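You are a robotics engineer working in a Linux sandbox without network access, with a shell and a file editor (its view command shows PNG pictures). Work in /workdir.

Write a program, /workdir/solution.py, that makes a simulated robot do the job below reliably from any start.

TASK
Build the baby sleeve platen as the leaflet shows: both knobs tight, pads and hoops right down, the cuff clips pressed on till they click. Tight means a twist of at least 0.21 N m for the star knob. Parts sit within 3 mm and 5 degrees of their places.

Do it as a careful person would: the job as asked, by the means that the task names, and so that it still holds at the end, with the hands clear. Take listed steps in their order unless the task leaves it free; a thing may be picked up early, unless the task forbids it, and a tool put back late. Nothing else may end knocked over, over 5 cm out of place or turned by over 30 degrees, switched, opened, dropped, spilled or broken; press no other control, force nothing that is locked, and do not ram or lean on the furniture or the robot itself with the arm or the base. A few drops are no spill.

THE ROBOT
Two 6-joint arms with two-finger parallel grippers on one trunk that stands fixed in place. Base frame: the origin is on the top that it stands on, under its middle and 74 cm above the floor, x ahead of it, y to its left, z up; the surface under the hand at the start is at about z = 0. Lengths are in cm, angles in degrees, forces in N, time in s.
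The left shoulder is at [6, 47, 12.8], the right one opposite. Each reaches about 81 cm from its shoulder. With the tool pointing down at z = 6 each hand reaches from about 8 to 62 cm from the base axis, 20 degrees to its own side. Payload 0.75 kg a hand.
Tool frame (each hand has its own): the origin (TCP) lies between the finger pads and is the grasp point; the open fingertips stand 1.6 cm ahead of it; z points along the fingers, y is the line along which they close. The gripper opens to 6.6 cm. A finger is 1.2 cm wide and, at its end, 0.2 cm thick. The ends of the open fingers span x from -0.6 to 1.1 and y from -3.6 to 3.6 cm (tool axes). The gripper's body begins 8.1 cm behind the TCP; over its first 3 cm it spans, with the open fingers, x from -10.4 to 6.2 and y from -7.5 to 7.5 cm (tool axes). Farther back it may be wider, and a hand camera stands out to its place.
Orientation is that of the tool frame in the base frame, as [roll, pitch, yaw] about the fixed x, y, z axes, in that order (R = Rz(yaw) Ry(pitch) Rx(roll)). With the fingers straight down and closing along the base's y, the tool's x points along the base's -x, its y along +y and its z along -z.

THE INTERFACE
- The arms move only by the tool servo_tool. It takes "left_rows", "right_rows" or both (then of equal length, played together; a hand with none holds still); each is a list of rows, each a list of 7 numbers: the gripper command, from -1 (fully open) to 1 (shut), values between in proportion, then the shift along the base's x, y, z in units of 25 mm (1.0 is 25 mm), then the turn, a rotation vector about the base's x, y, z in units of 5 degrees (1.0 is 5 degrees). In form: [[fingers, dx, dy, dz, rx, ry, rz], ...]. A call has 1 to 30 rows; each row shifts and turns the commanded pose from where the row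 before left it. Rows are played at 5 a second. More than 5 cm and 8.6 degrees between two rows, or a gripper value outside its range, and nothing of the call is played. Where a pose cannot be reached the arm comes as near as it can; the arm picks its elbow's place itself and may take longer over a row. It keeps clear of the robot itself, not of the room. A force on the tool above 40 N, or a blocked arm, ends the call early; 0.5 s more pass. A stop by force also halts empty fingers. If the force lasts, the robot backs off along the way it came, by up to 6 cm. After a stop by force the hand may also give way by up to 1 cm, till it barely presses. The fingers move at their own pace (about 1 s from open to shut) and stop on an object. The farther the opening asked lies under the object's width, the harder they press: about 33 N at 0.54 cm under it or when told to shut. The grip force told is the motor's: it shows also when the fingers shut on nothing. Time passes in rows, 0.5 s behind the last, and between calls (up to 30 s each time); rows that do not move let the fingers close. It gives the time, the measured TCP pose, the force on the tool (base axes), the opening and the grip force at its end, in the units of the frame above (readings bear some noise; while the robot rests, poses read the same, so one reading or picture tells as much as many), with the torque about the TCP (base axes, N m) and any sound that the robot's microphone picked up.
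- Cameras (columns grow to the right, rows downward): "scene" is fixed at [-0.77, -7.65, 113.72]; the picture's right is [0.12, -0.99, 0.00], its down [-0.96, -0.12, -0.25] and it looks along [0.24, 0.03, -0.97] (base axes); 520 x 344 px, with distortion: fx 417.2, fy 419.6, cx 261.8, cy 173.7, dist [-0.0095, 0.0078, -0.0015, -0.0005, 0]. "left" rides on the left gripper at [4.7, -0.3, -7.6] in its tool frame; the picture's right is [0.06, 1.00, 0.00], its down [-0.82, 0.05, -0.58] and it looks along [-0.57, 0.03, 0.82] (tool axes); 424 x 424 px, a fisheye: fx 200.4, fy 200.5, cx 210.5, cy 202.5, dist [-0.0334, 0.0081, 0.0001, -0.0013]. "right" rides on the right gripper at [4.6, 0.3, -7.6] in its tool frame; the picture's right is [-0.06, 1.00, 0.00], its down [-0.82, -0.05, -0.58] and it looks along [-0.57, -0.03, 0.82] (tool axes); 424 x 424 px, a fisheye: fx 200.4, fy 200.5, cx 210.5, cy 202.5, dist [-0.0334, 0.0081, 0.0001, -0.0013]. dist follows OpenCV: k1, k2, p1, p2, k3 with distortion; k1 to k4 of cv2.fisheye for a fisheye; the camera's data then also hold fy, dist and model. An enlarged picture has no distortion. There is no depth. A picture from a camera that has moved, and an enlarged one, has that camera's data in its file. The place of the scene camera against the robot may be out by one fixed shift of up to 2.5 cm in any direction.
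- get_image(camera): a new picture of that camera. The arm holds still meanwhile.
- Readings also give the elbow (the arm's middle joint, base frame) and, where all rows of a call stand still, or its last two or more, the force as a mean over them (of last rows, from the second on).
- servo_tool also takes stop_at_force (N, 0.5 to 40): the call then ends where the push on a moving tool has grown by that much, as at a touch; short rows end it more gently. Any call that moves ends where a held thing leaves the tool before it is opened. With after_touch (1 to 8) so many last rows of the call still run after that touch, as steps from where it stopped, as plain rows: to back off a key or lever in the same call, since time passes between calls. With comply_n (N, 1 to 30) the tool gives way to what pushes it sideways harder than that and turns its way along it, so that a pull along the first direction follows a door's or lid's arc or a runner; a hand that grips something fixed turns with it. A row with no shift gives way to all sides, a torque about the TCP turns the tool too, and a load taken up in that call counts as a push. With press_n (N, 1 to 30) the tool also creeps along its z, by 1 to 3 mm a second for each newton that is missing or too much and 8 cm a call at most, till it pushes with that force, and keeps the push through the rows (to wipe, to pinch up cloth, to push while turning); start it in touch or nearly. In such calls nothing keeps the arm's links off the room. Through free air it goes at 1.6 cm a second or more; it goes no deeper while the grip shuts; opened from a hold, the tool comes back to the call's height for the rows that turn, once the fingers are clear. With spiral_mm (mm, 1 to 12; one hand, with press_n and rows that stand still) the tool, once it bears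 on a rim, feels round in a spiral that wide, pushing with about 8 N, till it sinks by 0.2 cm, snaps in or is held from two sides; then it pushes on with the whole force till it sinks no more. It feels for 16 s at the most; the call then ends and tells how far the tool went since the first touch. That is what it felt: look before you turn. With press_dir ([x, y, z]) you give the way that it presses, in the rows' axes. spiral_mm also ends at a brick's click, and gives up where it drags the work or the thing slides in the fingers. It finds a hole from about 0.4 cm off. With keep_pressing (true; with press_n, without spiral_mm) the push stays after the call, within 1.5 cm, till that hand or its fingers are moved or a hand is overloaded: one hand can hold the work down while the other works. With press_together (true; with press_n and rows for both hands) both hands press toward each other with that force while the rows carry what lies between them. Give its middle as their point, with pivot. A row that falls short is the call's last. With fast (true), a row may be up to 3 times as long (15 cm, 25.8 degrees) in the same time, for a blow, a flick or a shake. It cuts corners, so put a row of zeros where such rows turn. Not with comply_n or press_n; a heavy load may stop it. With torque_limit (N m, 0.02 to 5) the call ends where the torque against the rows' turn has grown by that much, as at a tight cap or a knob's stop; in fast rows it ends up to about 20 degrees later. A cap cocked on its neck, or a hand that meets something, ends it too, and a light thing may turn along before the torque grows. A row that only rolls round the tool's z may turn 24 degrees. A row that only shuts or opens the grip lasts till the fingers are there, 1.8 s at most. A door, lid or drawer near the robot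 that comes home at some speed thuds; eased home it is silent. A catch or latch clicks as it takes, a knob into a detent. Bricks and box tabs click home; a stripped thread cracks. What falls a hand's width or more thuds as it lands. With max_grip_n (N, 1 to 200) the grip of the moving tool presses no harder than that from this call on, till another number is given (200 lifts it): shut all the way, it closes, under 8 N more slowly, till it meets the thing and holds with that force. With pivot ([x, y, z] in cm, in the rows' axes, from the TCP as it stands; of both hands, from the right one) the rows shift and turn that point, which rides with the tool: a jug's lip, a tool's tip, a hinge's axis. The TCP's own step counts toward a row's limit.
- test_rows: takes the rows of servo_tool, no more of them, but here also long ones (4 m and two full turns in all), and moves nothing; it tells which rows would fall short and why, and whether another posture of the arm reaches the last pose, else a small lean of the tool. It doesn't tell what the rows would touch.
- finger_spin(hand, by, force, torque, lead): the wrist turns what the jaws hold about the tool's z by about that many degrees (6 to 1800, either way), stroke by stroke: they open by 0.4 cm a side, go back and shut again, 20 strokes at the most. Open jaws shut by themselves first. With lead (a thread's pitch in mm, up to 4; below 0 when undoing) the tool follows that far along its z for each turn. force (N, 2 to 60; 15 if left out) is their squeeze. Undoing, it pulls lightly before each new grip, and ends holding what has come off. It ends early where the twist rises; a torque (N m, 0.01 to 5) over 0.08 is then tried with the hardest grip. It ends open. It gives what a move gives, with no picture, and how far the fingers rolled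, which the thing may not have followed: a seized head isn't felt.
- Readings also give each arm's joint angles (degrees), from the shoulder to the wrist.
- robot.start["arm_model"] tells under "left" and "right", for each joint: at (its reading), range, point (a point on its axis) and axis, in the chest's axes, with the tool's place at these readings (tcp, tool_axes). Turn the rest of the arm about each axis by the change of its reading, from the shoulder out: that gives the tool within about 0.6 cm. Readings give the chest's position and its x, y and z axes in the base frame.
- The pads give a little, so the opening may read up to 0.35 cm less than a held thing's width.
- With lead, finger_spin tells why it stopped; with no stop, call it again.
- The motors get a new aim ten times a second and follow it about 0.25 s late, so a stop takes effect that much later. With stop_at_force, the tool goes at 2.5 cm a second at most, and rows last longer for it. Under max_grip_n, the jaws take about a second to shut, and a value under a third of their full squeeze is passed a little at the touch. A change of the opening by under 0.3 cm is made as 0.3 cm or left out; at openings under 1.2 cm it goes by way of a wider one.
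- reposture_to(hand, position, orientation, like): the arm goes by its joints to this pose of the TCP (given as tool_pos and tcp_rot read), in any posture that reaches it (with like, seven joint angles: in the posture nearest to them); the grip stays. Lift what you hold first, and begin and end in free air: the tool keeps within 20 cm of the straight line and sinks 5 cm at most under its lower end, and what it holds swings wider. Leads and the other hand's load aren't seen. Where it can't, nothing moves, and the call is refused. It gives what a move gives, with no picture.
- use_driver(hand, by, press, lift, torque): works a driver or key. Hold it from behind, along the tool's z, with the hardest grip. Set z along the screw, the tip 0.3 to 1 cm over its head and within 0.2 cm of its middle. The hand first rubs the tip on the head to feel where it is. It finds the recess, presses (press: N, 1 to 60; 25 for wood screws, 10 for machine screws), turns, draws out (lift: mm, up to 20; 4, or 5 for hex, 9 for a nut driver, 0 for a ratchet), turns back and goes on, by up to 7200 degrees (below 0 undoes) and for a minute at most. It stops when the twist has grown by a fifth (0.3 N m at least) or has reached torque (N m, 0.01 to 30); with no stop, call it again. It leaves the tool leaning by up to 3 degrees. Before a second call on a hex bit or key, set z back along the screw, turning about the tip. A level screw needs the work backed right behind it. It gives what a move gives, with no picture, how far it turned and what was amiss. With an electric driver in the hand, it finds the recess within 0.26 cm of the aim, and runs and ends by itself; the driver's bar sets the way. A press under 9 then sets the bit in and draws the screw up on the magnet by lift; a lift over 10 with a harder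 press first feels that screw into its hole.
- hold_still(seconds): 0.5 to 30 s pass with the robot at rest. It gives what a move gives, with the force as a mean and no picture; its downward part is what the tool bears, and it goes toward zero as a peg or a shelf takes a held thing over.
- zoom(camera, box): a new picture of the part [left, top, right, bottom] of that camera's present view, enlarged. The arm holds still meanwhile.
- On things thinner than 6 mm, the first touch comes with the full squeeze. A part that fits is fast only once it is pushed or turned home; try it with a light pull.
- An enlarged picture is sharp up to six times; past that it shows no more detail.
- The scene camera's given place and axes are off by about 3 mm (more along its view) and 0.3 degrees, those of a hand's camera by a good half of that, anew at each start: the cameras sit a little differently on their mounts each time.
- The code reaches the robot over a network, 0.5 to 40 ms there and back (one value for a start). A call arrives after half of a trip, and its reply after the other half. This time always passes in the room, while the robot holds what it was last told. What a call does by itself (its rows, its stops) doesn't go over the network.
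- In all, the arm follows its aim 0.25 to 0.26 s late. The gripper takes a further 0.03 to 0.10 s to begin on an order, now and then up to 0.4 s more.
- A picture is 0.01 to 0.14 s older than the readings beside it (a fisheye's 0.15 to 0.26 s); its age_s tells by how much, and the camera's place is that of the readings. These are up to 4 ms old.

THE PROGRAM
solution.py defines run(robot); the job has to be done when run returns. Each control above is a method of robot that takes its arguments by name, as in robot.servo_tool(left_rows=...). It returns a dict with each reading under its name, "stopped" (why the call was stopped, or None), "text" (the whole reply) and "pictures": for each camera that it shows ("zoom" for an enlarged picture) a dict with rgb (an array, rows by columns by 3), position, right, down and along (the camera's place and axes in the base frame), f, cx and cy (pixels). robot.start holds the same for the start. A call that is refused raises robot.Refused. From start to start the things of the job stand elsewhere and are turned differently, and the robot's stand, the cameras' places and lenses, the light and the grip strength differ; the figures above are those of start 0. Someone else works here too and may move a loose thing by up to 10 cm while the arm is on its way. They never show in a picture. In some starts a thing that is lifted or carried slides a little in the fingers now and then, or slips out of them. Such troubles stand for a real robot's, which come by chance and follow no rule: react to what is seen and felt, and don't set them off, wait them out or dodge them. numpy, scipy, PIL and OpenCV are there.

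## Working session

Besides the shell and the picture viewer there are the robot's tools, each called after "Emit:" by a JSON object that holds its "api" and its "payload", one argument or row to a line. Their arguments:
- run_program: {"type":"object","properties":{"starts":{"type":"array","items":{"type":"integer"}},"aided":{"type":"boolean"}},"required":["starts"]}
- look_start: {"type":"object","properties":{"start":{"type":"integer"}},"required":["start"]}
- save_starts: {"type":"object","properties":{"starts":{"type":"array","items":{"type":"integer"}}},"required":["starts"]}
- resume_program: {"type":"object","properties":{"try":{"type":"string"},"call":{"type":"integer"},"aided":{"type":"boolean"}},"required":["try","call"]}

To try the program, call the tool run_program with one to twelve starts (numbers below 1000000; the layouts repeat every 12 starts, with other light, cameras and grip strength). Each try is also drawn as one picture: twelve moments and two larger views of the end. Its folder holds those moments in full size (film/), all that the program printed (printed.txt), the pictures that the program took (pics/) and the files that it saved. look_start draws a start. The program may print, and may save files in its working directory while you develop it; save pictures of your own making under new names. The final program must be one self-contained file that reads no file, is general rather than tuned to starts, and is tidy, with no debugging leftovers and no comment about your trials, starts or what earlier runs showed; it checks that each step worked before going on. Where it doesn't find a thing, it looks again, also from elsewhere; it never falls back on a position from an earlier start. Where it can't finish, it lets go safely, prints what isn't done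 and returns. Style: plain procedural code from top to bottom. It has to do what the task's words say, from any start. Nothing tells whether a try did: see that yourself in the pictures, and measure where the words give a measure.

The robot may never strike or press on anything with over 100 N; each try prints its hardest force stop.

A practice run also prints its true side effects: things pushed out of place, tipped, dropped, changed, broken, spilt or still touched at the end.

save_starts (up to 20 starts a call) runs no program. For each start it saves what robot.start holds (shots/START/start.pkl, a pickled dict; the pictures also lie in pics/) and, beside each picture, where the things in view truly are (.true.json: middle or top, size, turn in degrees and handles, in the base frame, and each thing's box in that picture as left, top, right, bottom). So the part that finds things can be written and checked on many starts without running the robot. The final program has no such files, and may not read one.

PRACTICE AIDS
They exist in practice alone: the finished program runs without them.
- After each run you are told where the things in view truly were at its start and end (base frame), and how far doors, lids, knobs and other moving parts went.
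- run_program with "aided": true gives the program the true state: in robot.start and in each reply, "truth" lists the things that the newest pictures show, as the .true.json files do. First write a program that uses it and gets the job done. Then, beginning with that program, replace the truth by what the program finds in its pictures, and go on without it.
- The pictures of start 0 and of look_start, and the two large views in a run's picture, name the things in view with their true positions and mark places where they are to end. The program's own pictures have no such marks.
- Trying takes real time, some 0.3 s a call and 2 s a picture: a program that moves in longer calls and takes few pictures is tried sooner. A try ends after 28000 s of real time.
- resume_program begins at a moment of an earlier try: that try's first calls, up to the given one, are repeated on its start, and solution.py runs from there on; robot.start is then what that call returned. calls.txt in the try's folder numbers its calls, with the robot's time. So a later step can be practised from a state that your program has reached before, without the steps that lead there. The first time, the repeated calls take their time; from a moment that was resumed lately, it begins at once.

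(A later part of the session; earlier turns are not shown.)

```bash
cd /workdir && cat src/50_look*
```

```text
# ---------------------------------------------------------------- looking with a hand's camera

gains = {}                              # white balance of each camera
mirages = []                            # kinds and places at which a close look hasn't found the expected part
TILE = 120                              # side of an enlarged part of a hand's picture
COVERED = dict(clip=0.82, knob=0.62)    # the least coverage of parts whose other rests have edges that might fit

FLAT = spread(1, 1, 0.25, 0.8, 0.8, 10)     # how a part on the table may differ from a first guess
ROUGH = spread(2, 2, 2, 5, 5, 10)           # the same for a hand whose errors are not yet known
ASTRAY = spread(0.5, 0.5, 0.5, 6, 6, 6)     # and for a part that lies on something

# How a held part may have slid or tipped between the fingertips.
SLIPS = [pose(), pose(1), pose(-1), pose(z=0.6), *[pose(0.36, 0, 1.2, pitch=way * pitch) @ pose(-0.36, 0, -1.2)
                                                   for pitch in (7, 14, 22, 30, 40, 50) for way in (1, -1)]]


def take(robot, camera, box=None):
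    if box is None:
        now.update(robot.get_image(camera=camera))
    else:
        now.update(robot.zoom(camera=camera, box=[int(round(edge)) for edge in box]))
    pic = now['pictures'][camera if box is None else 'zoom']
    if camera not in gains and table_colour(pic['rgb']) is not None:
        gains[camera] = white_gains(pic['rgb'])
    return balanced(pic, gains.get(camera, 1.0))


def camera_pose(pic):
    T = pose(*pic['position'])
    T[:3, :3] = Rotation.from_matrix(np.c_[pic['right'], pic['down'], pic['along']]).as_matrix()
    return T


def carried_over(pic, T):
    """The picture as it would have been taken with everything moved by T."""
    right, down, along, position = (T @ camera_pose(pic))[:3].T
    return dict(pic, right=right, down=down, along=along, position=position, robot=placed(pic['robot'], T))


def stamp(hand, pics, T):
    """Give a hand's pictures the place that its camera has with the tool at T, and the robot's solids."""
    fingers = np.array([finger_solid(side, now[hand + '_grip_width']) for side in (1, -1)])
    solids = np.concatenate([placed(fingers, T, 0.06), trunk_solids(), arm_solids(other(hand), joints(other(hand)))])
    right, down, along, position = (T @ arms[hand]['camera'])[:3].T
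    for pic in pics:
        pic.update(right=right, down=down, along=along, position=position, robot=solids)


def photograph(robot, hand, points=()):
    """The hand's picture, and enlarged ones round these points, once the arm is at rest."""
    now.update(robot.hold_still(seconds=0.5))
    pics, centres = [take(robot, hand)], []
    stamp(hand, pics, tool(hand))
    middle_pixel = np.array([pics[0]['cx'], pics[0]['cy']])
    for point in points:
        out = project(pics[0], np.array(point)) - middle_pixel
        centre = middle_pixel + out * min(1, 140 / size(out))
        if size(out) < 200 and all(np.abs(centre - c).max() > 0.35 * TILE for c in centres):
            centres.append(centre)
            pics.append(take(robot, hand, [*centre - TILE / 2, *centre + TILE / 2]))
    stamp(hand, pics, tool(hand))
    return pics


def find_fingers(robot, hand):
    """Correct the camera's place on the gripper by where it sees the open fingers."""
    set_fingers(robot, hand, OPEN)
    T = tool(hand)
    pics = photograph(robot, hand, apply(T, [(0.4, 3.5, 1), (0.4, -3.5, 1)]))
    for pic in pics:
        pic['robot'] = NO_SOLIDS
    seen, _, share, _ = fit_pose(pics, [('fingers', pose())], T, spread(0.2, 0.2, 0.25, 0.01, 0.01, 0.01, axes=T),
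                                 NO_SOLIDS, (0.7, 0.4, 0.2, 0.1, 0.06))
    print('  fingers', hand, (inv(T) @ seen)[:3, 3].round(2), round(share, 2))  # dev
    if share > 0.6:
        arms[hand]['camera'] = inv(seen) @ T @ arms[hand]['camera']
    return share > 0.6


def load_solids(hand, T):
    load = arms[hand]['load']
    return NO_SOLIDS if load is None else placed(SHAPES[load['kind']]['solids'], T @ load['grip'], 0.12)


def recognise(hand, pics, some, origin, guess):
    """Fit known parts in the hand's picture as one group, and learn the arm's errors from them.

    Gives the pose of their origin in the tool frame, or None."""
    T, is_platen, bodies = tool(hand), any(map(in_platen, some)), bodies_of(some, origin)
    blockers = np.concatenate([load_solids(hand, T), solids_of(resting(*some), guess)])
    fits = [fit_bodies(pics[:1], bodies, guess @ origin, spread(0.7, 0.7, 0.7, 2, 2, 2), blockers, reaches)
            for reaches in ((0.7, 0.35, 0.15), (1.6, 1.2, 0.6, 0.3, 0.15))]
    seen, doubt, share, count, steps = fits[fits[1][3] > 1.1 * fits[0][3]]
    print('  orient', 'platen' if is_platen else 'loose', gap(seen, origin).round(2), round(share, 2), count, 'sd', np.sqrt(np.diag(doubt)).round(2), [round(p['sway'] + s[5], 1) for p, s in zip(some, steps) if p['kind'] == 'bed' and is_platen])  # dev
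    record('orient', hand, pics[:1], [(b[0], moved(seen, s)) for b, s in zip(bodies, steps)], blockers)  # dev
    if share < 0.5 or count < 40:
        return None
    pushed = learn(hand, seen, origin, 2 * doubt + spread(0.12, 0.12, 0.1, 0.3, 0.3, 0.35), is_platen)
    if pushed is None:
        return None
    for part, step in zip(some, steps):
        part['sway'] = float(np.clip(part['sway'] + step[5], -SWAY, SWAY))
    move_platen(moved(the('base')['pose'], pushed))
    stamp(hand, pics, tool(hand))
    return inv(T) @ seen


def orient(hand, pics, guess=np.eye(4)):
    """A view: a hand's pictures, and the motions that take the known poses to where they show things:
    one for the platen (None if it isn't made out), and one for the loose parts."""
    base = recognise(hand, pics, list(filter(in_platen, resting())), the('base')['pose'], guess)
    origin = pose(*apply(tool(hand), (0, 0, 3))[:2])
    near = [part for part in resting() if not in_platen(part) and part['kind'] != 'leaflet' and not perched(part)
            and size(part['pose'][:2, 3] - origin[:2, 3]) < 22 + tool(hand)[2, 3] / 2]
    seen = recognise(hand, pics, near, origin, np.eye(4))
    return dict(pics=pics, platen=None if base is None else tool(hand) @ base @ inv(the('base')['pose']),
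                left_over=np.eye(4) if seen is None else tool(hand) @ seen @ inv(origin))


def look(robot, hand, points=()):
    return orient(hand, photograph(robot, hand, points))


def by_its_holes(pics, riser, T, blockers):
    """The pose of a riser that is seen at T, turned round or rolled over as the holes in its top show; or None."""
    upright, holes = T if lean(T) < 45 else T @ inv(ON_SIDE), np.zeros(2)
    for end, x in itertools.product((0, 1), RULES['riser']['keys'][:, 0]):
        rings = np.c_[np.vstack([ring(x, 0, 0.18, 8), ring(x, 0, 0.75, 8)]), np.full(16, RISER)]
        points = apply(upright @ pose(yaw=180 * end), rings)
        for pic in pics[::-1]:
            uv, solids = project(pic, points), np.concatenate([pic['robot'], blockers])
            if in_view(pic, uv).all() and not hidden(pic['position'], points, solids).any():
                hole, top = np.split(sample(pic['img'], uv[None])[0], 2)
                contrast = np.linalg.norm(hole - top.mean(0), axis=1).mean() / (size(top.mean(0)) + 10)
                holes[end] += min(contrast, 0.4) - 0.15
                break
    print('  holes', holes.round(2))  # dev
    if holes.max() > 0.15:
        return upright @ pose(yaw=180 * (holes[1] > holes[0] + 0.1))
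    if lean(T) > 45 or holes.max() > -0.08:
        return T
    return None if riser['source'] is None else rolled_over(riser, T)


def rolled_over(riser, T):
    """The pose of a riser that seems to stand at T but lies on its side, having rolled away from where it was taken."""
    return T @ pose(yaw=180 * (apply(inv(T), riser['source'])[1] < 0)) @ ON_SIDE


def fit_part(pics, kind, expected, doubt, blockers, slides=(0,)):
    """A part's pose near the expected one, or slid so far along its length; and the share of its edges that agree."""
    starts = [pose(yaw=yaw) for yaw in range(-24, 37, 12)] if kind == 'knob' else [pose(slide) for slide in slides]
    fits = [fit_pose(pics, [(kind, pose())], expected @ S, doubt, blockers, (0.9, 0.5, 0.25, 0.12, 0.07))
            for S in starts]
    T, _, share, count = max(fits, key=lambda fit: fit[2] - 0.02 * size(gap(expected, fit[0])[:3]))
    print('  measure', kind, gap(expected, T).round(2), round(share, 2), count, [round(fit[2], 2) for fit in fits])  # dev
    return min(alike(kind, T), key=lambda S: size(gap(S, expected)[3:])), share * (count >= 25)


def measure(hand, view, part, afresh):
    """Where a part is in the view, or None if it is not about where it was.  Afresh, less is taken for granted.

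    Seen edge-on, a part that leans on something can't be measured, only confirmed by its colour."""
    kind, pics, left_over = part['kind'], view['pics'], view['left_over']
    if (in_platen(part) or perched(part)) and view['platen'] is not None:
        left_over = view['platen']
    blockers = np.concatenate([solids_of(resting(part), left_over), load_solids(hand, tool(hand))])
    expected = left_over @ part['pose']
    if perched(part) and kind not in COVERED and abs(unit(apply(inv(expected), pics[0]['position']))[2]) < 0.35:
        print('  edge-on', kind, round(coverage(pics, kind, expected, blockers), 2))  # dev
        record('measure', hand, pics, [([(kind, pose())], expected)], blockers)  # dev
        return expected if coverage(pics, kind, expected, blockers) > 0.3 else None
    doubt = spread(0.3, 0.3, 0.2, 1.5, 1.5, 10) if part['seat'] is not None else ASTRAY if perched(part) else FLAT
    slides = (0, 1.5, -1.5, 3, -3) if afresh and not in_platen(part) and kind != 'clip' else (0,)
    T, share = fit_part(pics, kind, expected, doubt, blockers, slides)
    record('measure', hand, pics, [([(kind, pose())], T)], blockers)  # dev
    if kind in ('clip', 'knob'): print('  cover', round(coverage(pics, kind, T, blockers), 2))  # dev
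    if kind == 'riser' and part['seat'] is None and share > 0.35:
        lie = by_its_holes(pics, part, T, blockers)
        if lie is None:
            return None
        if size(gap(T, lie)[3:]) > 45:
            part['pose'] = settled(kind, inv(left_over) @ lie)
            raise Trouble('the riser lies another way round')
    if share < 0.55 or (afresh and kind in COVERED and part['seat'] is None
                        and coverage(pics, kind, T, blockers) < COVERED[kind]):
        return None
    if not in_platen(part):
        part['pose'] = settled(kind, inv(left_over) @ T)
    return T


def measure_load(hand, pics):
    """Note how the part lies between the fingers.  Tells whether it could be made out.

    It is taken to lie about as it was gripped, unless a slipped pose suits the pictures better."""
    load, T = arms[hand]['load'], tool(hand)
    squashed = np.diag([1, (now[hand + '_grip_width'] + 0.11) / 3 if load['kind'] == 'pad' else 1, 1, 1])
    shapes = [(load['kind'], load['gripped'] @ squashed)]
    best = fit_pose(pics, shapes, T, spread(0.1, 0.06, 0.1, 1, 1, 1, axes=T), NO_SOLIDS, (0.15, 0.08, 0.05))
    slipped = False
    for k, slip in enumerate(SLIPS):
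        if best[2] > (0.75 if k else 0.9):
            break
        fit = fit_pose(pics, shapes, T @ slip, spread(0.4, 0.1, 0.4, 1.5, 5, 1.5, axes=T), NO_SOLIDS,
                       (0.6, 0.3, 0.15, 0.08, 0.05))
        if fit[2] > best[2] + 0.04:
            best, slipped = fit, True
    seen, _, share, count = best
    print('  load', load['kind'], gap(np.eye(4), inv(T) @ seen).round(2), round(share, 2), count, slipped * 'SLIPPED')  # dev
    record('load', hand, pics, [(shapes, seen)], tool=T)  # dev
    if share < 0.45 or count < 25:
        return False
    load['grip'] = inv(T) @ seen @ load['gripped']
    if slipped:
        load['gripped'] = load['grip']
    return True


def ruled_out(kind):
    """Where a lost part can't be: at a known one of its kind, or where close looks have twice failed to find it."""
    places = [place for other_kind, place in mirages if other_kind == kind]
    return ([apply(part['pose'], middle(kind)) for part in resting() if part['kind'] == kind and not in_platen(part)]
            + [place for place in places if sum(size(place - again) < 1.5 for again in places) > 1])


def find_again(view, part):
    """Search the view for a loose part that is not where it was.  It counts as lost if it isn't there.

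    Gives its pose in the view if it lies much as it did."""
    kind, left_over, before = part['kind'], view['left_over'], part['pose']
    centre, part['pose'] = apply(before, middle(kind)), None
    taken = solids_of(resting(), left_over)
    found = find(view['pics'], kind, centre[:2] - 14, centre[:2] + 14, taken, 1, FLAT, ruled_out(kind))
    part['pose'] = laid(kind, inv(left_over) @ found[0]) if found else None
    for T in alike(kind, part['pose']) if found else ():
        if size(gap(before, T)[:3]) < 2.5 and size(gap(before, T)[3:]) < 12:
            part['pose'] = T
            return left_over @ T
    if in_sight(view['pics'][0], kind, left_over @ before, taken) > 0.55:
        mirages.append((kind, centre))
    return None


def vantage(hand, target, height, yaws):
    """Clear joints from which the hand's camera looks at the target, with the tool at the first yaw that does."""
    poses = np.array([pose(*target[:2], height, yaw) @ pose(back, pitch=pitch, roll=180)
                      for yaw in yaws for back, pitch in ((6, 0), (6, 20), (0, 0), (12, 20), (0, -20))])
    q = solve(hand, poses)
    good = (leeway(hand, q) > 3) & (clearance(hand, q, obstacles(hand), tool_balls(hand)) > 4)
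    return q[good.argmax()] if good.any() else None


def calibrate(robot, hand):
    """Learn an arm's errors from looks at the base and the parts round it, with the tool turned different ways."""
    base, side, looks = the('base'), arms[hand]['side'], 0
    for turned, out, height in ((0, 0, 20), (90, 0, 14), (-90, 8, 14), (0, 22, 14)):
        yaws = side * (60 + turned + np.array([0, 25, -25, 50, -50]))
        q = vantage(hand, base['pose'][:3, 3] + [2, side * out, 0], height, yaws)
        if q is None:
            continue
        travel(robot, hand, q)
        pics, guess = photograph(robot, hand), np.eye(4)
        if looks < 2:
            centre = base['pose'][:2, 3]
            found = find(pics, 'base', centre - 16, centre + 16, NO_SOLIDS, 1, ROUGH)
            guess = found[0] @ inv(base['pose']) if found else guess
        looks += orient(hand, pics, guess)['platen'] is not None
    if looks < 2:
        raise Displaced("the %s hand's camera can't make out the base" % hand)
    arms[hand]['calibrated'] = True


# ---------------------------------------------------------------- searching the table

TABLE = np.array([[-12, -62], [68, 62]])
SCENE_TILE = np.array([150, 100])
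CELL = 0.5      # of the grid on which a dropped part is looked for


def missing():
    return [part for part in parts if part['pose'] is None and part['seat'] is None]


def find_platen(pics):
    """Note where the base is, with all that is built in on it, if the pictures show it."""
    taken = solids_of(resting())
    move_platen(pose())
    bodies = bodies_of(list(filter(in_platen, resting())), pose())
    fits = [fit_bodies(pics, bodies, S, FLAT, taken, (1.6, 1.2, 0.6, 0.3, 0.15, 0.1)) for kind in ('base', 'platen')
            for T in likely_poses(pics, kind, *TABLE, taken, 1) for S in variants(kind, T)]
    print('  find platen', [(fit[0][:3, 3].round(1), round(heading(fit[0])), round(fit[2], 2), fit[3]) for fit in fits])  # dev
    best = max((fit for fit in fits if fit[2] > 0.6), key=lambda fit: fit[3], default=None)
    move_platen(best and laid('base', best[0]))


def find_missing(pics, left_over=np.eye(4), low=TABLE[0], high=TABLE[1]):
    if the('base')['pose'] is None:
        unsettle(0.1)
        if built('riser'):
            return find_platen(pics)
    for kind in dict.fromkeys(part['kind'] for part in missing()):
        lost = [part for part in missing() if part['kind'] == kind]
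        bounds = (np.maximum(low, (35, -35)), np.minimum(high, (68, 35))) if kind == 'leaflet' else (low, high)
        if (bounds[1] - bounds[0]).min() > 10:
            found = find(pics, kind, *bounds, solids_of(resting(), left_over), len(lost), FLAT, ruled_out(kind))
            for part, T in zip(lost, found):
                part['pose'] = laid(kind, inv(left_over) @ T)


def evidence(pics, kind, points):
    """For each point, how much the pictures speak for (up to 1) or against (down to -1) a part's being there.

    Its colour says nothing where the floor, or a known thing of that colour, lies behind the point."""
    colour, known = SHAPES[kind]['colour'], solids_of(resting())
    twins = placed(solids_of([part for part in resting() if SHAPES[part['kind']]['colour'] == colour]), pose(), 0.4)
    total, count = np.zeros(len(points)), np.ones(len(points))
    chunks = np.array_split(np.arange(len(points)), len(points) // 2000)
    for pic in pics:
        eye, coloured = pic['position'], cv2.dilate(likeness(pic['img'], colour), np.ones((3, 3)))
        for index in chunks:
            index = index[in_view(pic, project(pic, points[index])) & ((points[index] - eye) @ pic['along'] > 3)]
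            index = index[~hidden(eye, points[index], np.concatenate([pic['robot'], known]))]
            if len(index):
                ground = eye + (points[index] - eye) * eye[2] / (eye[2] - points[index, 2:])
                telling = ~hidden(eye, ground, twins) & (inside_sides(ground) > 0) & (np.abs(ground[:, 0] - 31) < 31)
                total[index] += sample(coloured, project(pic, points[index])[None])[0] * (1 + telling) - 1
                count[index] += 1
    return np.where(np.concatenate([distances(points[index], known) for index in chunks]) < -0.2, -1, total / count)


def attitudes(kind):
    """How a part may be turned when it lies on something or leans against it, in groups that look alike."""
    if kind in ('knob', 'clip'):
        return [[pose(yaw=yaw) @ rest] for rest in SHAPES[kind]['rests']
                for yaw in range(0, 360 // SHAPES[kind]['symmetry'] if abs(rest[2, 2]) > 0.9 else 360, 24)]
    tilts = [pose(roll=angle) for angle in range(-90, 91, 15)]
    tilts += [pose(pitch=way * angle, roll=side)
              for angle in (7, 14, 21, 28) for way in (1, -1) for side in (-20, 0, 20)]
    return [[pose(yaw=first + yaw) @ tilt for yaw in range(0, 180, 5)]
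            for tilt in tilts for first in range(0, 360 // SHAPES[kind]['symmetry'], 180)]


def astray_poses(pics, kind):
    """Poses on and round the platen that suit a part's colour, each with its mean evidence."""
    shape, base = SHAPES[kind], the('base')['pose']
    margin = 3 + 1.4 * np.abs(shape['boxes']).max()
    axes = np.arange(-16 - margin, 11 + margin, CELL), np.arange(-8 - margin, 8 + margin, CELL), np.arange(0, 10, CELL)
    grid = np.stack(np.meshgrid(*axes, indexing='ij'), -1)
    cells = evidence(pics, kind, apply(base, grid.reshape(-1, 3))).reshape(grid.shape[:3]).astype(np.float32)
    body = np.vstack([lattice(box.reshape(3, 2) @ [[0.8, 0.2], [0.2, 0.8]], margin / 10) for box in shape['boxes']])

    def best_place(T):
        T = pose(*-apply(T, shape['hull']).min(0)) @ T
        offsets = np.round(apply(T, body) / CELL).astype(int).clip(max=np.array(cells.shape) - 1)
        a, b, c = cells.shape - offsets.max(0)
        means = sum(cells[i:i + a, j:j + b, k:k + c] for i, j, k in offsets) / len(offsets)
        return means.max(), base @ pose(*grid[np.unravel_index(means.argmax(), means.shape)]) @ T
    places = [max(map(best_place, group), key=lambda place: place[0]) for group in attitudes(kind)]
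    least = max(0.05, 0.6 * max(mean for mean, _ in places))
    return [place for place in places if place[0] > least]


def find_astray(pics, part):
    """Look for a part on the platen or against it, in pictures from several sides.

    If it is on a seat, it counts as built in."""
    kind, taken, fits = part['kind'], solids_of(resting()), []
    for mean, guess in astray_poses(pics, kind):
        T, _, share, count = fit_pose(pics, [(kind, pose())], guess, ASTRAY, taken, (0.9, 0.5, 0.25, 0.15))
        if share > 0.4 and count > 40 and not overlap(kind, T, placed(taken, pose(), -0.3)):
            fits.append((mean + share + coverage(pics, kind, T, taken), T))
    print('  astray', kind, [(round(m, 2), apply(T, middle(kind)).round(1), round(heading(T)), round(lean(T))) for m, T in sorted(fits, key=lambda f: -f[0])[:4]])  # dev
    if fits:
        part['pose'] = settled(kind, max(fits, key=lambda fit: fit[0])[1])
        for seat in (S for seat in free_seats(kind) if kind == next_kind() for S in alike(kind, seat)):
            if on_guides(kind, inv(seat_pose(kind, seat)) @ part['pose']):
                part.update(seat=seat, home=False, tries=0)


def find_sides(pic):
    """Widen the table's known sides to where the scene camera's picture shows its top."""
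    view, points = top_view([pic], (0, -74), (70, 74), 0)
    across = points[0, (likeness(np.nan_to_num(view), 'teal') > 0.5).mean(0) > 0.15, 1]
    scene['sides'] = [across.min(initial=scene['sides'][0]), across.max(initial=scene['sides'][1])]


def scene_pictures(robot):
    """The scene camera's picture, and enlarged ones that cover the table."""
    pics = [take(robot, 'scene')]
    find_sides(pics[0])
    pixels = project(pics[0], lattice((*TABLE[:, 0], *TABLE[:, 1], 0, 0), 6))
    low, high = np.maximum(pixels.min(0), 0), np.minimum(pixels.max(0), pics[0]['rgb'].shape[1::-1])
    counts = np.ceil((high - low - 10) / (SCENE_TILE - 10)).astype(int)
    for corner in itertools.product(*map(np.linspace, low, high - SCENE_TILE, counts)):
        if ((pixels > corner) & (pixels < corner + SCENE_TILE)).all(1).sum() > 3:
            pics.append(take(robot, 'scene', [*corner, *corner + SCENE_TILE]))
    solids = np.concatenate([trunk_solids(), *[arm_solids(hand, joints(hand)) for hand in HANDS]])
    for pic in pics:
        pic['robot'] = solids
    for kind in ('base', 'bed', 'hoop'):
        if scene['lift'] is None:
            found = find(pics, kind, *TABLE, NO_SOLIDS, 1, spread(1, 1, 1.5, 0.3, 0.3, 10))
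            scene['lift'] = found[0][2, 3] if found else None
    for pic in pics:
        pic['position'] = pic['position'] - [0, 0, scene['lift'] or 0]
    return pics


def stand_aside(robot, eye, spots, wanted):
    """Put each arm where it hides least of the wanted spots from the eye.  Tells which stay hidden."""
    covered = np.zeros(len(spots), bool)
    for hand in HANDS:
        q = np.array([stance + [arms[hand]['side'] * swing, 0, 0, 0, 0, 0]
                      for stance in STANCES[:2] for swing in (0, 15, -30, -60)])
        q = q[clearance(hand, q, obstacles(hand), tool_balls(hand)) > 1]
        shadows = [hidden(eye, spots, arm_solids(hand, stance)) for stance in q]
        best = np.argmin([wanted[mask].sum() for mask in shadows])
        travel(robot, hand, q[best])
        covered |= shadows[best]
    return covered


def spot_base(robot, hand):
    """Look for the base with a hand's camera, whose errors may still be unknown."""
    park(robot, other(hand))
    q = vantage(hand, (24, 0), 24, arms[hand]['side'] * np.array([60, 30, 90]))
    if q is not None:
        travel(robot, hand, q)
        pics = photograph(robot, hand)
        unsettle(1.5)
        if built('riser'):
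            return find_platen(pics)
        for T in find(pics, 'base', *TABLE, NO_SOLIDS, 1, ROUGH):
            move_platen(laid('base', T))


def search(robot):
    """Find the missing parts: with the scene camera, the arms standing in different ways; then with the hands."""
    spots = lattice((0, 58, -52, 52, 0, 0), 4)
    wanted = np.ones(len(spots))
    for _ in range(3):
        if not missing():
            return
        covered = stand_aside(robot, scene['eye'], spots, wanted)
        wanted[~covered] *= 0.1
        pics = scene_pictures(robot)
        if scene['lift'] is not None:
            find_missing(pics)
        record('scene', 'scene', pics[:1], [([(p['kind'], p['pose']) for p in resting()], pose())])  # dev
    for hand in HANDS:
        if the('base')['pose'] is None:
            spot_base(robot, hand)
    if the('base')['pose'] is not None:
        search_with_hands(robot)


def search_with_hands(robot):
    """Look over the platen and the table from close by.  A part that has been carried may have fallen on the platen."""
    pics = []
    for spot, hand in itertools.product((None, (38, 8), (18, 22), (40, 35), (18, 2), (24, 45)), HANDS):
        if not missing():
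            return
        make_ready(robot, hand)
        target = np.multiply(spot, (1, arms[hand]['side'])) if spot else the('base')['pose'][:2, 3]
        q = vantage(hand, target, 22, (0, 45, -45, 90, -90, 135, -135))
        if q is None:
            continue
        travel(robot, hand, q)
        view = look(robot, hand)
        find_missing(view['pics'], view['left_over'], target - 25, target + 25)
        if view['platen'] is not None:
            pics.append(carried_over(view['pics'][0], inv(view['platen'])))
    for part in missing():
        if pics and any(twin['source'] is not None for twin in parts if twin['kind'] == part['kind']):
            find_astray(pics, part)
    if missing():
        mirages.clear()


def make_ready(robot, hand):
    """Give this hand the table, and see that its errors are known."""
    park(robot, other(hand))
    for _ in range(2):
        if not arms[hand]['fingers found']:
            arms[hand]['fingers found'] = find_fingers(robot, hand)
        if not arms[hand]['calibrated']:
            calibrate(robot, hand)
```

```bash
cd /workdir && cat src/80_job*
```

```text
# ---------------------------------------------------------------- the job

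KIT = dict(base=1, leaflet=1, bed=2, hoop=2, riser=2, bar=1, pad=2, knob=2, clip=2)
PATIENCE = 30           # so many steps may go wrong before the job is given up
STEPS = 70              # and so many may be taken in all


def set_up(robot):
    now.update(robot.start)
    parts[:] = [dict(kind=kind, pose=None, seat=None, sway=0.0, fast=False, home=False, tries=0, moves=0, source=None)
                for kind, count in KIT.items() for _ in range(count)]
    scene.update(eye=np.array(now['pictures']['scene']['position']), lift=None, sides=[-53.0, 53.0])
    for notes in (gains, mirages, setbacks):
        notes.clear()
    forget_errors()
    for hand in HANDS:
        set_up_arm(hand)
    find_sides(balanced(now['pictures']['scene'], white_gains(now['pictures']['scene']['rgb'])))


def carry_out(robot, plan):
    hand, part = plan['hand'], plan['part']
    print('PLAN', part['kind'], hand, plan['hold'], plan.get('final'), plan.get('target', pose())[:3, 3].round(1), round(plan['cost'], 1), 't', now['t'])  # dev
    make_ready(robot, hand)
    arms[hand]['busy'] = True
    part['moves'] += 1
    if 'rake' in plan:
        rake(robot, hand, plan)
    elif 'way' in plan:
        fasten(robot, hand, part, plan['way'])
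    else:
        pick(robot, hand, part, HOLDS[part['kind']][plan['hold']])
        checkpoint(part['kind'] + ' held', hand=hand, target=plan['target'])  # dev
        if plan['final']:
            build_in(robot, hand, plan['target'])
        else:
            put_down(robot, hand, plan['target'])
    arms[hand]['busy'] = False


def draw_back(robot):
    """Lift a hand whose step went wrong off the work.  It keeps a loose part that it still holds."""
    for hand in HANDS:
        part = arms[hand]['load']
        if part is not None and not holding(hand):
            part.update(pose=None, seat=None)
        if arms[hand]['busy'] and (part is None or part['pose'] is None or in_platen(part)):
            let_go(robot, hand)
        elif arms[hand]['busy']:
            rise(robot, hand, max(OVER - apply(tool(hand) @ part['grip'], SHAPES[part['kind']]['hull'])[:, 2].min(), 2))
        arms[hand]['busy'] = False


def empty_hands(robot):
    """Put down what the hands hold: where it is easiest, or else where it came from."""
    for hand in HANDS:
        part = arms[hand]['load']
        if part is not None:
            arms[hand]['busy'] = True
            places = [part['pose'], *free_places(part, the('base')['pose'])]
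            poses = np.array(places) @ inv(part['first grip'])
            costs = pose_costs(hand, poses, round(part['width'] + 1, 1), fixed_solids(part))
            costs[0] += 20 * perched(part)
            costs += np.linalg.norm(poses[:, :3, 3] - tool(hand)[:3, 3], axis=1) / 8
            put_down(robot, hand, places[np.argmin(costs)])
            arms[hand]['busy'] = False


def next_kind():
    return next((kind for kind in ORDER if free_seats(kind) or not all(map(finished, built(kind)))), None)


def take_stock(robot, lacking):
    """Look for parts if more than lacking are missing, or one that is needed now; then empty the hands."""
    kind = next_kind()
    if len(missing()) > lacking or (free_seats(kind) and not loose(kind)) or the('base')['pose'] is None:
        search(robot)
    if the('base')['pose'] is None:
        raise Trouble("can't find the base")
    for hand in HANDS:
        if not arms[hand]['calibrated']:
            make_ready(robot, hand)
    empty_hands(robot)


def doubt_perch(part):
    """A part on the platen that the fingers failed to get may have been mistaken: it has to be looked for anew."""
    if part['pose'] is not None and not carried(part) and not in_platen(part) and perched(part):
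        part['pose'] = None


def work(robot):
    """Take step after step.  After one that went wrong, look again and plan anew."""
    troubles, lacking, displaced = 0, 0, False
    for _ in range(STEPS):
        plan, kind = None, next_kind()
        if kind is None or troubles >= PATIENCE:
            return
        try:
            checkpoint(kind)  # dev
            draw_back(robot)
            if displaced:
                displaced = False
                for hand in HANDS:
                    park(robot, hand)
                move_platen(None)
            take_stock(robot, lacking)
            lacking = len(missing())
            plan = plan_move(kind)
            if plan['cost'] == np.inf:
                raise Trouble("can't find a way to go on with the %s" % kind)
            carry_out(robot, plan)
        except (Trouble, robot.Refused) as trouble:
            print('Trying again:', trouble)
            truths(robot, '', plan['part']['kind'] if plan and 'part' in plan else '')  # dev
            displaced = isinstance(trouble, Displaced)
            troubles += 1 if plan is None or plan['cost'] < np.inf else 5
            if plan and plan['cost'] < np.inf:
                key = plan['part']['kind'], plan['hand'], plan['hold']
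                setbacks[key] = 2 * setbacks.get(key, 0) + 1
                doubt_perch(plan['part'])


def stand_clear(robot):
    """Put down what is still held, and draw both arms in."""
    for step in (draw_back, empty_hands, draw_back, *[functools.partial(park, hand=hand) for hand in HANDS]):
        try:
            step(robot)
        except (Trouble, robot.Refused) as trouble:
            print('While clearing the hands:', trouble)


def run(robot):
    set_up(robot)
    work(robot)
    stand_clear(robot)
    for kind in ORDER:
        left = len(RULES[kind]['seats']) - sum(part['home'] for part in built(kind))
        if left:
            print('Not done: %d of the %ss, not built in or not seen to be home' % (left, kind))
```

```bash
cd /workdir && cat src/70_act*
```

```text
# ---------------------------------------------------------------- taking and putting down

def key_points(part, T):
    return apply(T, np.vstack([middle(part['kind']), RULES[part['kind']]['keys']]))


def holding(hand):
    load = arms[hand]['load']
    return load is not None and abs(now[hand + '_grip_width'] - load['width']) < 0.6


def check_load(hand, pics):
    kind = arms[hand]['load']['kind']
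    if not holding(hand):
        raise Trouble('the %s slipped out of the fingers' % kind)
    if not measure_load(hand, pics):
        raise Trouble("can't make out the %s in the fingers" % kind)


def load_points(hand):
    part = arms[hand]['load']
    return key_points(part, tool(hand) @ part['grip'])


def rise(robot, hand, height):
    """Lift the tool straight up; where it can't go so, by the shoulder alone."""
    goal = raised(tool(hand), height)
    if leeway(hand, solve(hand, goal)) > -2:
        stopped = shift(robot, hand, goal)
    else:
        angle = np.degrees(height / size((goal[:3, 3] - arms[hand]['shoulder'])[:2]))
        stopped = drive(robot, hand, [joints(hand) - [0, angle, 0, 0, 0, 0]], 2.0)
    if stopped:
        raise Trouble(stopped)


def close_in(robot, hand, part, S, opening):
    """Bring the fingers down to the pose S on a part, looking on the way.  Gives the part's pose as seen."""
    kind = part['kind']
    set_fingers(robot, hand, opening)
    travel(robot, hand, solve(hand, raised(part['pose'] @ S, OVER)))
    top = apply(part['pose'], SHAPES[kind]['hull'])[:, 2].max()
    hover = top + 1.2 - apply(part['pose'] @ S, FINGERTIP)[2]
    for stage in range(3):
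        view = look(robot, hand, [apply(part['pose'], middle(kind))])
        seen = measure(hand, view, part, afresh=stage == 0)
        if seen is None and not in_platen(part):
            seen = find_again(view, part)
        elif seen is None and (view['platen'] is None or kind == 'base'):
            raise Displaced('the platen is not where it was')
        elif seen is None:
            part.update(dict(tries=part['tries'] + 1) if part['fast'] else dict(seat=None, pose=None))
        if seen is None:
            raise Trouble('the %s is not where it was' % kind)
        if stage == 0:
            steer(robot, hand, raised(seen @ S, hover), FINGERTIP, 0.15)
        elif stage == 1:
            steer(robot, hand, seen @ S, FINGERTIP, 0.08, stop_at_force=20)
    print('  closed in', gap(seen @ S, tool(hand)).round(2))  # dev
    if size(gap(seen @ S, tool(hand))[:3]) > 0.55:
        raise Trouble("the hand can't get to the %s" % kind)
    return seen


def rake(robot, hand, plan):
    """Draw a part along the table.  It has to be looked for afterwards, and so has whatever it may push."""
    part, way, touch = plan['part'], plan['rake'], plan['touch']
    behind = pose(*-way['run_up'] * way['direction']) @ touch
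    seen = close_in(robot, hand, part, behind, way['gape'])
    for pushed in [part, *neighbours(part, placed(SHAPES[part['kind']]['solids'], plan['target']), 0.5)]:
        pushed['pose'] = None
    if not way['run_up'] and abs(set_fingers(robot, hand, 0) - way['width']) > 0.3:
        raise Trouble('the fingers missed the %s' % part['kind'])
    for length in [*np.linspace(0, plan['length'], int(plan['length']) + 2), plan['length']]:
        station, drag = seen @ raked(way, length), np.multiply(now[hand + '_wrist_force'], (1, 1, 0))
        if size(drag) > 30 or drive(robot, hand, [solve(hand, station @ touch)], 0.6, force=-drag):
            raise Trouble("the %s won't slide" % part['kind'])
        print('  raked', gap(station @ touch, tool(hand)).round(2), now[hand + '_wrist_force'], now[hand + '_grip_width'])  # dev
    if way['run_up']:
        shift(robot, hand, station @ behind)
    else:
        drive(robot, hand, [joints(hand)])
        set_fingers(robot, hand, way['gape'])
    rise(robot, hand, OVER)


def grasp(robot, hand, part, way, seen):
    """Shut the fingers on a part that is seen between them.  They centre it and square it up."""
    x, _, z, _, pitch, _ = gap(np.eye(4), inv(tool(hand)) @ seen @ way['pose'])
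    grip = pose(x, 0, z, pitch=pitch) @ inv(way['pose'])
    part.update({'grip': grip, 'gripped': grip, 'first grip': grip, 'width': way['width']})
    width = set_fingers(robot, hand, 0)
    print('  width', width, now[hand + '_finger_force'])  # dev
    if abs(width - way['width']) > 0.5:
        raise Trouble('the fingers missed the %s' % part['kind'])


def pick(robot, hand, part, way):
    """Take a loose part by this hold, and lift it."""
    grasp(robot, hand, part, way, close_in(robot, hand, part, way['pose'], way['gape']))
    other_width = abs(now[hand + '_grip_width'] + 0.03 - way['width']) > 0.11
    if part['kind'] == 'riser' and part['source'] is not None and other_width:
        part['pose'] = rolled_over(part, part['pose']) if way['width'] < RISER else part['pose'] @ inv(ON_SIDE)
        raise Trouble('the riser lies another way round')
    arms[hand]['load'], part['source'] = part, part['pose'][:3, 3]
    rise(robot, hand, OVER)
    if way['builds']:
        check_load(hand, photograph(robot, hand, load_points(hand)))


def let_go(robot, hand):
    """Open the fingers a little, and lift them clear; if one is under the part, draw them out first."""
    set_fingers(robot, hand, now[hand + '_grip_width'] + 1.0)
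    arms[hand]['load'] = None
    if abs(tool(hand)[2, 1]) > 0.5:
        shift(robot, hand, tool(hand) @ pose(z=-3), 0.6)
    rise(robot, hand, 5)
    set_fingers(robot, hand, OPEN)


def lower(robot, hand, goal, limit=7.0, step=0.9, wobble=0.0):
    """Take the tool down to the goal in short steps, or till it bears on something."""
    for _ in range(int(gap(goal, tool(hand))[2] / step) + 4):
        left = gap(goal, tool(hand))[2]
        if left < 0.08:
            break
        stopped = shift(robot, hand, raised(goal, max(left - step, -0.05)), 0.05 if wobble else 0.5, touch=3.5,
                        wobble=wobble, rest=0)
        print('    lower', gap(goal, tool(hand)).round(2), now[hand + '_wrist_force'], stopped)  # dev
        if stopped or push(hand) > limit:
            break


def press(robot, hand, force):
    """Push straight down with the fingertips from where they bear, and ease off again.  Tells whether it clicked."""
    clicked = False
    for share in (0.35, 0.55, 0.7, 0.85, 1, 1):
        if share > 0.6 or force > 15:
            drive(robot, hand, [joints(hand)], 0.2, force=(0, 0, -share * force), rest=2)
            print('    press', tool(hand)[:3, 3].round(2), end='')  # dev
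            show(hand)  # dev
            if clicked:
                break
            clicked = 'snap' in now['text'] or 'click' in now['text']
    drive(robot, hand, [joints(hand)], 0.2, force=(0, 0, -0.5), rest=2)
    return clicked or 'snap' in now['text']


def put_down(robot, hand, place):
    """Set what the hand holds down on the table.  A part that has tipped in the fingers tips back as it lands."""
    part = arms[hand]['load']
    travel(robot, hand, solve(hand, raised(place @ inv(part['first grip']), OVER)))
    view = look(robot, hand, load_points(hand))
    if not holding(hand):
        raise Trouble('the %s slipped out of the fingers' % part['kind'])
    level = measure_load(hand, view['pics']) and size(gap(part['grip'], part['first grip'])[3:]) < 8
    goal = view['left_over'] @ place @ inv(part['grip' if level else 'first grip'])
    steer(robot, hand, raised(goal, 1.0), within=0.3)
    lower(robot, hand, raised(goal, -0.6), 8, 0.4)
    part['pose'] = place if place is part['pose'] else laid(part['kind'], place)
    let_go(robot, hand)


# ---------------------------------------------------------------- building in

FINE = (0.3, 0.15, 0.08, 0.05)
GRAZE = 0.2             # edges that pass so near to something are taken to be hidden
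PRESSES = dict(hoop=12, clip=30)        # N; the other parts get 6
TWIST = 0.36            # N m as read, with the wrist's own friction in it
LEAST_TWIST = 0.31      # will do where the fingers keep slipping on the knob
NUDGES = ((0, 0), (0, 0), (0.18, 0), (-0.18, 0), (0, 0.18), (0, -0.18))      # where to try when a part won't go on


def guides(kind, T):
    return apply(raised(T, RULES[kind]['entry']), RULES[kind]['keys'])


def best_view(hand, kind, seat, near, tried):
    """The tool pose beside near, and away from the tried ones, from which the camera sees the seat's guides best."""
    support = support_of(kind, seat)
    shape, T = SHAPES[support['kind']], seat_pose(kind, seat)
    solids = placed(solids_of(resting(support)), pose(), GRAZE)
    poses = np.array([pose(*turn([0, 0, heading(T)]) @ step) @ near for step in lattice((-6, 6, -6, 6, 0, 3), 3)])
    q = solve(hand, poses)
    poses = poses[(leeway(hand, q) > 1) & (clearance(hand, q, obstacles(hand), tool_balls(hand)) > 1.5)]
    costs = []
    for P in poses:
        pic = dict(arms[hand]['lens'])
        stamp(hand, [pic], P)
        blockers = np.concatenate([pic['robot'], solids, load_solids(hand, P),
                                   placed(shape['solids'], support['pose'], -0.03)])
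        _, points, uv, normal = seen_edges(pic, shape, support['pose'], blockers)
        variance = 0
        for guide in guides(kind, T):
            rows = edge_rows(pic, points, uv, normal, guide)[1]
            information = np.linalg.inv(spread(0.3, 0.3, 0.2, 0.5, 0.5, 1.5)) + rows.T @ rows / 3
            variance += np.trace(np.linalg.inv(information)[:2, :2])
        repeats = sum(size(gap(P, before)[:3]) < 2 for before in tried)
        costs.append(variance / len(RULES[kind]['keys']) + (0.007 * size(gap(near, P)[:3])) ** 2 + 0.01 * repeats)
    print('  view', len(poses) and (gap(near, poses[np.argmin(costs)])[:2].round(1), np.sqrt(min(costs)).round(2)))  # dev
    return poses[np.argmin(costs)] if costs else near


def fit_seat(hand, pics, some, known, expected, doubt, reaches):
    """A seat's pose as these parts of the platen show it, and its covariance; as expected if they don't."""
    blockers = np.concatenate([placed(solids_of(resting(*some)), expected @ inv(known), GRAZE),
                               load_solids(hand, tool(hand))])
    bodies = bodies_of(some, known) if len(some) > 1 else [(group_of(some, known), np.zeros((6, 6)))]
    seen, found, share, count, _ = fit_bodies(pics, bodies, expected, doubt, blockers, reaches)
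    record('support', hand, pics, [(group_of(some, known), seen)], blockers)  # dev
    print('  support', len(some), gap(expected, seen).round(2), round(share, 2), count, np.sqrt(np.diag(found)).round(2))  # dev
    return (seen, found) if share > 0.5 and count > 25 else (expected, doubt)


def seat_in_view(hand, view, kind, seat, *but):
    """A seat's pose in a view that shows the platen, and its covariance: by the whole platen, then by its guides."""
    known = seat_pose(kind, seat)
    seen, doubt = fit_seat(hand, view['pics'], list(filter(in_platen, resting(*but))), known, view['platen'] @ known,
                           spread(0.2, 0.2, 0.15, 0.5, 0.5, 0.8), FINE[:3])
    play = spread(0.06, 0.15 if RULES[kind]['on'] == 'bed' else 0.06, 0.04, 0.2, 0.2, 0.5, axes=seen)
    return fit_seat(hand, view['pics'], [support_of(kind, seat)], known, seen, doubt + play,
                    FINE if RULES[kind]['on'] == 'bed' else FINE[1:])


def sight_seat(robot, hand, kind, seat, tried):
    """Look at a seat from where it shows best.  Gives its pose as seen, and the covariance."""
    part = arms[hand]['load']
    for _ in range(3):
        known = seat_pose(kind, seat)
        tried.append(best_view(hand, kind, seat, raised(known, RULES[kind]['entry'] + 3.5) @ inv(part['grip']), tried))
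        travel(robot, hand, solve(hand, tried[-1]))
        view = look(robot, hand, [*guides(kind, known), *load_points(hand)])
        check_load(hand, view['pics'])
        if view['platen'] is not None:
            return seat_in_view(hand, view, kind, seat)
    raise Displaced("can't make out the seat of the %s" % kind)


def sight_again(robot, hand, seat, seen, doubt):
    """Look at the held part and its seat once more, after a short move.  Gives the seat's pose and covariance."""
    part = arms[hand]['load']
    kind = part['kind']
    pics = photograph(robot, hand, [*guides(kind, seen), *load_points(hand)])
    check_load(hand, pics)
    doubt = doubt + spread(0.04, 0.04, 0.04, 0.1, 0.1, 0.1)
    return fit_seat(hand, pics, [support_of(kind, seat)], seat_pose(kind, seat), seen, doubt, FINE[1:])


def misfit(kind, state):
    """For a part's pose on its seat, how far its keys lie beside their guides at most, and how high."""
    keys = RULES[kind]['keys']
    off = apply(state, keys) - keys
    print('  state', off.round(2).tolist(), gap(np.eye(4), state)[3:].round(1))  # dev
    return np.linalg.norm(off[:, :2], axis=1).max(), off[:, 2].max()


def on_guides(kind, state):
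    """Whether a part with this pose on its seat has been taken by its guides."""
    beside, above = misfit(kind, state)
    return beside < 0.4 and above < 0.6 * RULES[kind]['entry'] + 0.6 * (kind in ('knob', 'clip'))


def slide_on(robot, hand, seat):
    """Lower the held part onto its guides."""
    part = arms[hand]['load']
    kind = part['kind']
    rule, tried = RULES[kind], []
    for nudge in NUDGES:
        seen, doubt = sight_seat(robot, hand, kind, seat, tried)
        steer(robot, hand, raised(seen, rule['entry'] + 1.3) @ inv(part['grip']), within=0.3)
        seen, doubt = sight_again(robot, hand, seat, seen, 2 * doubt)
        aim, lead = seen @ pose(*nudge), apply(part['grip'], rule['lead'])
        steer(robot, hand, raised(aim, rule['entry'] + 0.3) @ inv(part['grip']), lead, 0.1)
        drive(robot, hand, [trimmed(hand, raised(aim, rule['entry'] - 0.22) @ inv(part['grip']), lead)], 0.005,
              touch=3.5, wobble=0.22)
        print('    entered', (apply(tool(hand), lead) - apply(raised(aim, rule['entry']), rule['lead'])).round(2), now[hand + '_wrist_force'])  # dev
        unsettle(0.1)
        for height in rule['stages']:
            lower(robot, hand, raised(aim, height) @ inv(part['grip']), wobble=0.16)
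            seen, doubt = sight_again(robot, hand, seat, seen, doubt)
            beside, above = misfit(kind, inv(seen) @ tool(hand) @ part['grip'])
            if beside > 0.45 or above > height + rule['slack']:
                break
        else:
            return
        rise(robot, hand, rule['entry'] + 2 - min(above, rule['entry']))
    raise Trouble("the %s won't go onto its seat" % kind)


def both_sides(hand, T):
    """Joints for two looks at a thing at T, from either side of where the hand is."""
    for side in (1, -1):
        steps = side * np.array([(0, 5, 0), (3, 4, 0), (-3, 4, 0), (0, 3, 0), (4, 0, 0), (0, 0, 0)])
        q = solve(hand, np.array([pose(*T[:3, :3] @ step) @ tool(hand) for step in steps]))
        good = (leeway(hand, q) > 1) & (clearance(hand, q, obstacles(hand), tool_balls(hand)) > 1.5)
        yield q[np.r_[good[:-1], True].argmax()]


def inspect(robot, hand, part):
    """Look at a built-in part from two sides.  Tells whether it is right down.

    If it is off its guides, it counts as loose."""
    kind, seat, pics = part['kind'], part['seat'], []
    for q in list(both_sides(hand, part['pose'])):
        travel(robot, hand, q)
        view = look(robot, hand, key_points(part, part['pose']))
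        if view['platen'] is not None:
            onto_seat = inv(seat_in_view(hand, view, kind, seat, part)[0])
            pics += [carried_over(pic, onto_seat) for pic in view['pics']]
    if not pics:
        raise Displaced('the platen is not where it was')
    known = seat_pose(kind, seat)
    state, share = fit_part(pics, kind, inv(known) @ part['pose'], spread(0.3, 0.3, 0.4, 3, 3, 10),
                            solids_of(resting(part), inv(known)))
    record('inspect', hand, pics, [([(kind, pose())], state)], solids_of(resting(part), inv(known)))  # dev
    if share < 0.5:
        return False
    beside, above = misfit(kind, state)
    if not part['fast'] and not on_guides(kind, state):
        part.update(seat=None, pose=known @ state)
    elif kind == 'knob':
        part['seat'] = seat @ pose(yaw=heading(state))
    return beside < 0.25 and above < (0.3 if kind == 'knob' else 0.18)


def free_roll(hand):
    """The least and the greatest roll of the wrist that the tool can go to from where it is."""
    q = np.tile(joints(hand), (57, 1))
    q[:, 5] = np.linspace(-168, 168, len(q))
    solids = fixed_solids(*filter(in_platen, parts))
    blocked = q[clearance(hand, q, solids, gripper_balls(4.0)) < 1, 5] - joints(hand)[5]
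    return (max(joints(hand)[5] + blocked[blocked < 0].max(initial=-999) + 6, -168),
            min(joints(hand)[5] + blocked[blocked > 0].min(initial=999) - 6, 168))


def stroke(robot, hand, greatest):
    """Turn the gripped knob till the wrist has this roll.  Tells whether it began to bind on the way."""
    stopped = roll(robot, hand, max(greatest - joints(hand)[5], 0), 5, torque_limit=0.16)
    print('  stroke', joints(hand)[5].round(), tool(hand)[:3, 3].round(2), now[hand + '_wrist_force'], now[hand + '_ft_torque'], bool(stopped))  # dev
    if stopped and 'torque' not in stopped:
        raise Displaced(stopped)
    return bool(stopped)


def tighten(robot, hand):
    """Turn a knob that binds on in small steps.  Gives the greatest twist that it has borne."""
    twists, most = [0, 0], 0
    while len(twists) < 26 and most < TWIST:
        if roll(robot, hand, 0.9, 1, rest=2):
            raise Displaced(now['stopped'])
        twists.append(now[hand + '_ft_torque'][2])
        most = max(most, np.mean(twists[-3:]))
    print('  twists', twists, round(most, 3))  # dev
    return most


def regrip(robot, hand, part, least):
    """Let go of the knob, turn the wrist back towards this roll, and grip the knob anew."""
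    way, knob = HOLDS['knob'][0], tool(hand) @ part['grip']
    set_fingers(robot, hand, 4.2)
    if roll(robot, hand, -72 * ((joints(hand)[5] - least - 20) // 72), 15):
        raise Displaced(now['stopped'])
    knob = min(alike('knob', knob), key=lambda S: size(gap(S @ way['pose'], tool(hand))[3:]))
    pics = photograph(robot, hand, [apply(knob, middle('knob'))])
    seen, share = fit_part(pics, 'knob', knob, spread(0.3, 0.3, 0.1, 1, 1, 10), NO_SOLIDS)
    record('knob', hand, pics, [([('knob', pose())], seen)])  # dev
    print('  knob', gap(knob, seen).round(2), round(share, 2), seen[:3, 3].round(2))  # dev
    truths(robot, hand, 'knob')  # dev
    if share < 0.5:
        raise Trouble("can't make out the knob on its stud")
    steer(robot, hand, pose(*seen[:3, 3], heading(seen)) @ way['pose'], within=0.1)
    grasp(robot, hand, part, way, seen)


def screw_down(robot, hand, part):
    """Turn a knob that is gripped on its stud down, stroke by stroke, and then tight with a new grip."""
    binds = False
    wanted = TWIST
    for _ in range(24):
        least, greatest = free_roll(hand)
        drive(robot, hand, [joints(hand)], 0.2, force=(0, 0, -8), rest=0)
        twist = tighten(robot, hand) if binds else 0
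        binds = twist > 0.16 if binds else stroke(robot, hand, greatest)
        drive(robot, hand, [joints(hand)], 0.2, force=(0, 0, -0.5))
        unsettle(0.15)
        if twist >= wanted:
            return
        if twist:
            wanted = max(wanted - 0.02, LEAST_TWIST)
        regrip(robot, hand, part, least)
    raise Trouble("the knob won't get tight")


def drive_home(robot, hand, part):
    """Screw or press home a built-in part that the fingers hold or bear on; then let go, and look at it."""
    kind = part['kind']
    part['tries'] += 1
    unsettle(0.15)
    if kind == 'knob':
        screw_down(robot, hand, part)
        part['fast'] = True
    else:
        part['fast'] |= press(robot, hand, PRESSES.get(kind, 6)) and kind == 'clip'
    let_go(robot, hand)
    part['home'] = inspect(robot, hand, part) and (part['fast'] or kind != 'clip')
    truths(robot, hand, part['kind'])  # dev


def build_in(robot, hand, seat):
    """Put the held part on its seat, and drive it home."""
    part = arms[hand]['load']
    slide_on(robot, hand, seat)
    part.update(seat=seat, pose=seat_pose(part['kind'], seat), sway=0.0, home=False, tries=0)
    arms[hand]['load'] = None
    checkpoint(part['kind'] + ' on', hand=hand)  # dev
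    drive_home(robot, hand, part)


def fasten(robot, hand, part, way):
    """Go to a built-in part that isn't home yet, and drive it home."""
    if way['width']:
        grasp(robot, hand, part, way, close_in(robot, hand, part, way['pose'], way['gape']))
    else:
        seen = close_in(robot, hand, part, pose(z=0.4) @ way['pose'], way['gape'])
        lower(robot, hand, raised(seen @ way['pose'], -0.2), step=0.3)
    drive_home(robot, hand, part)
```

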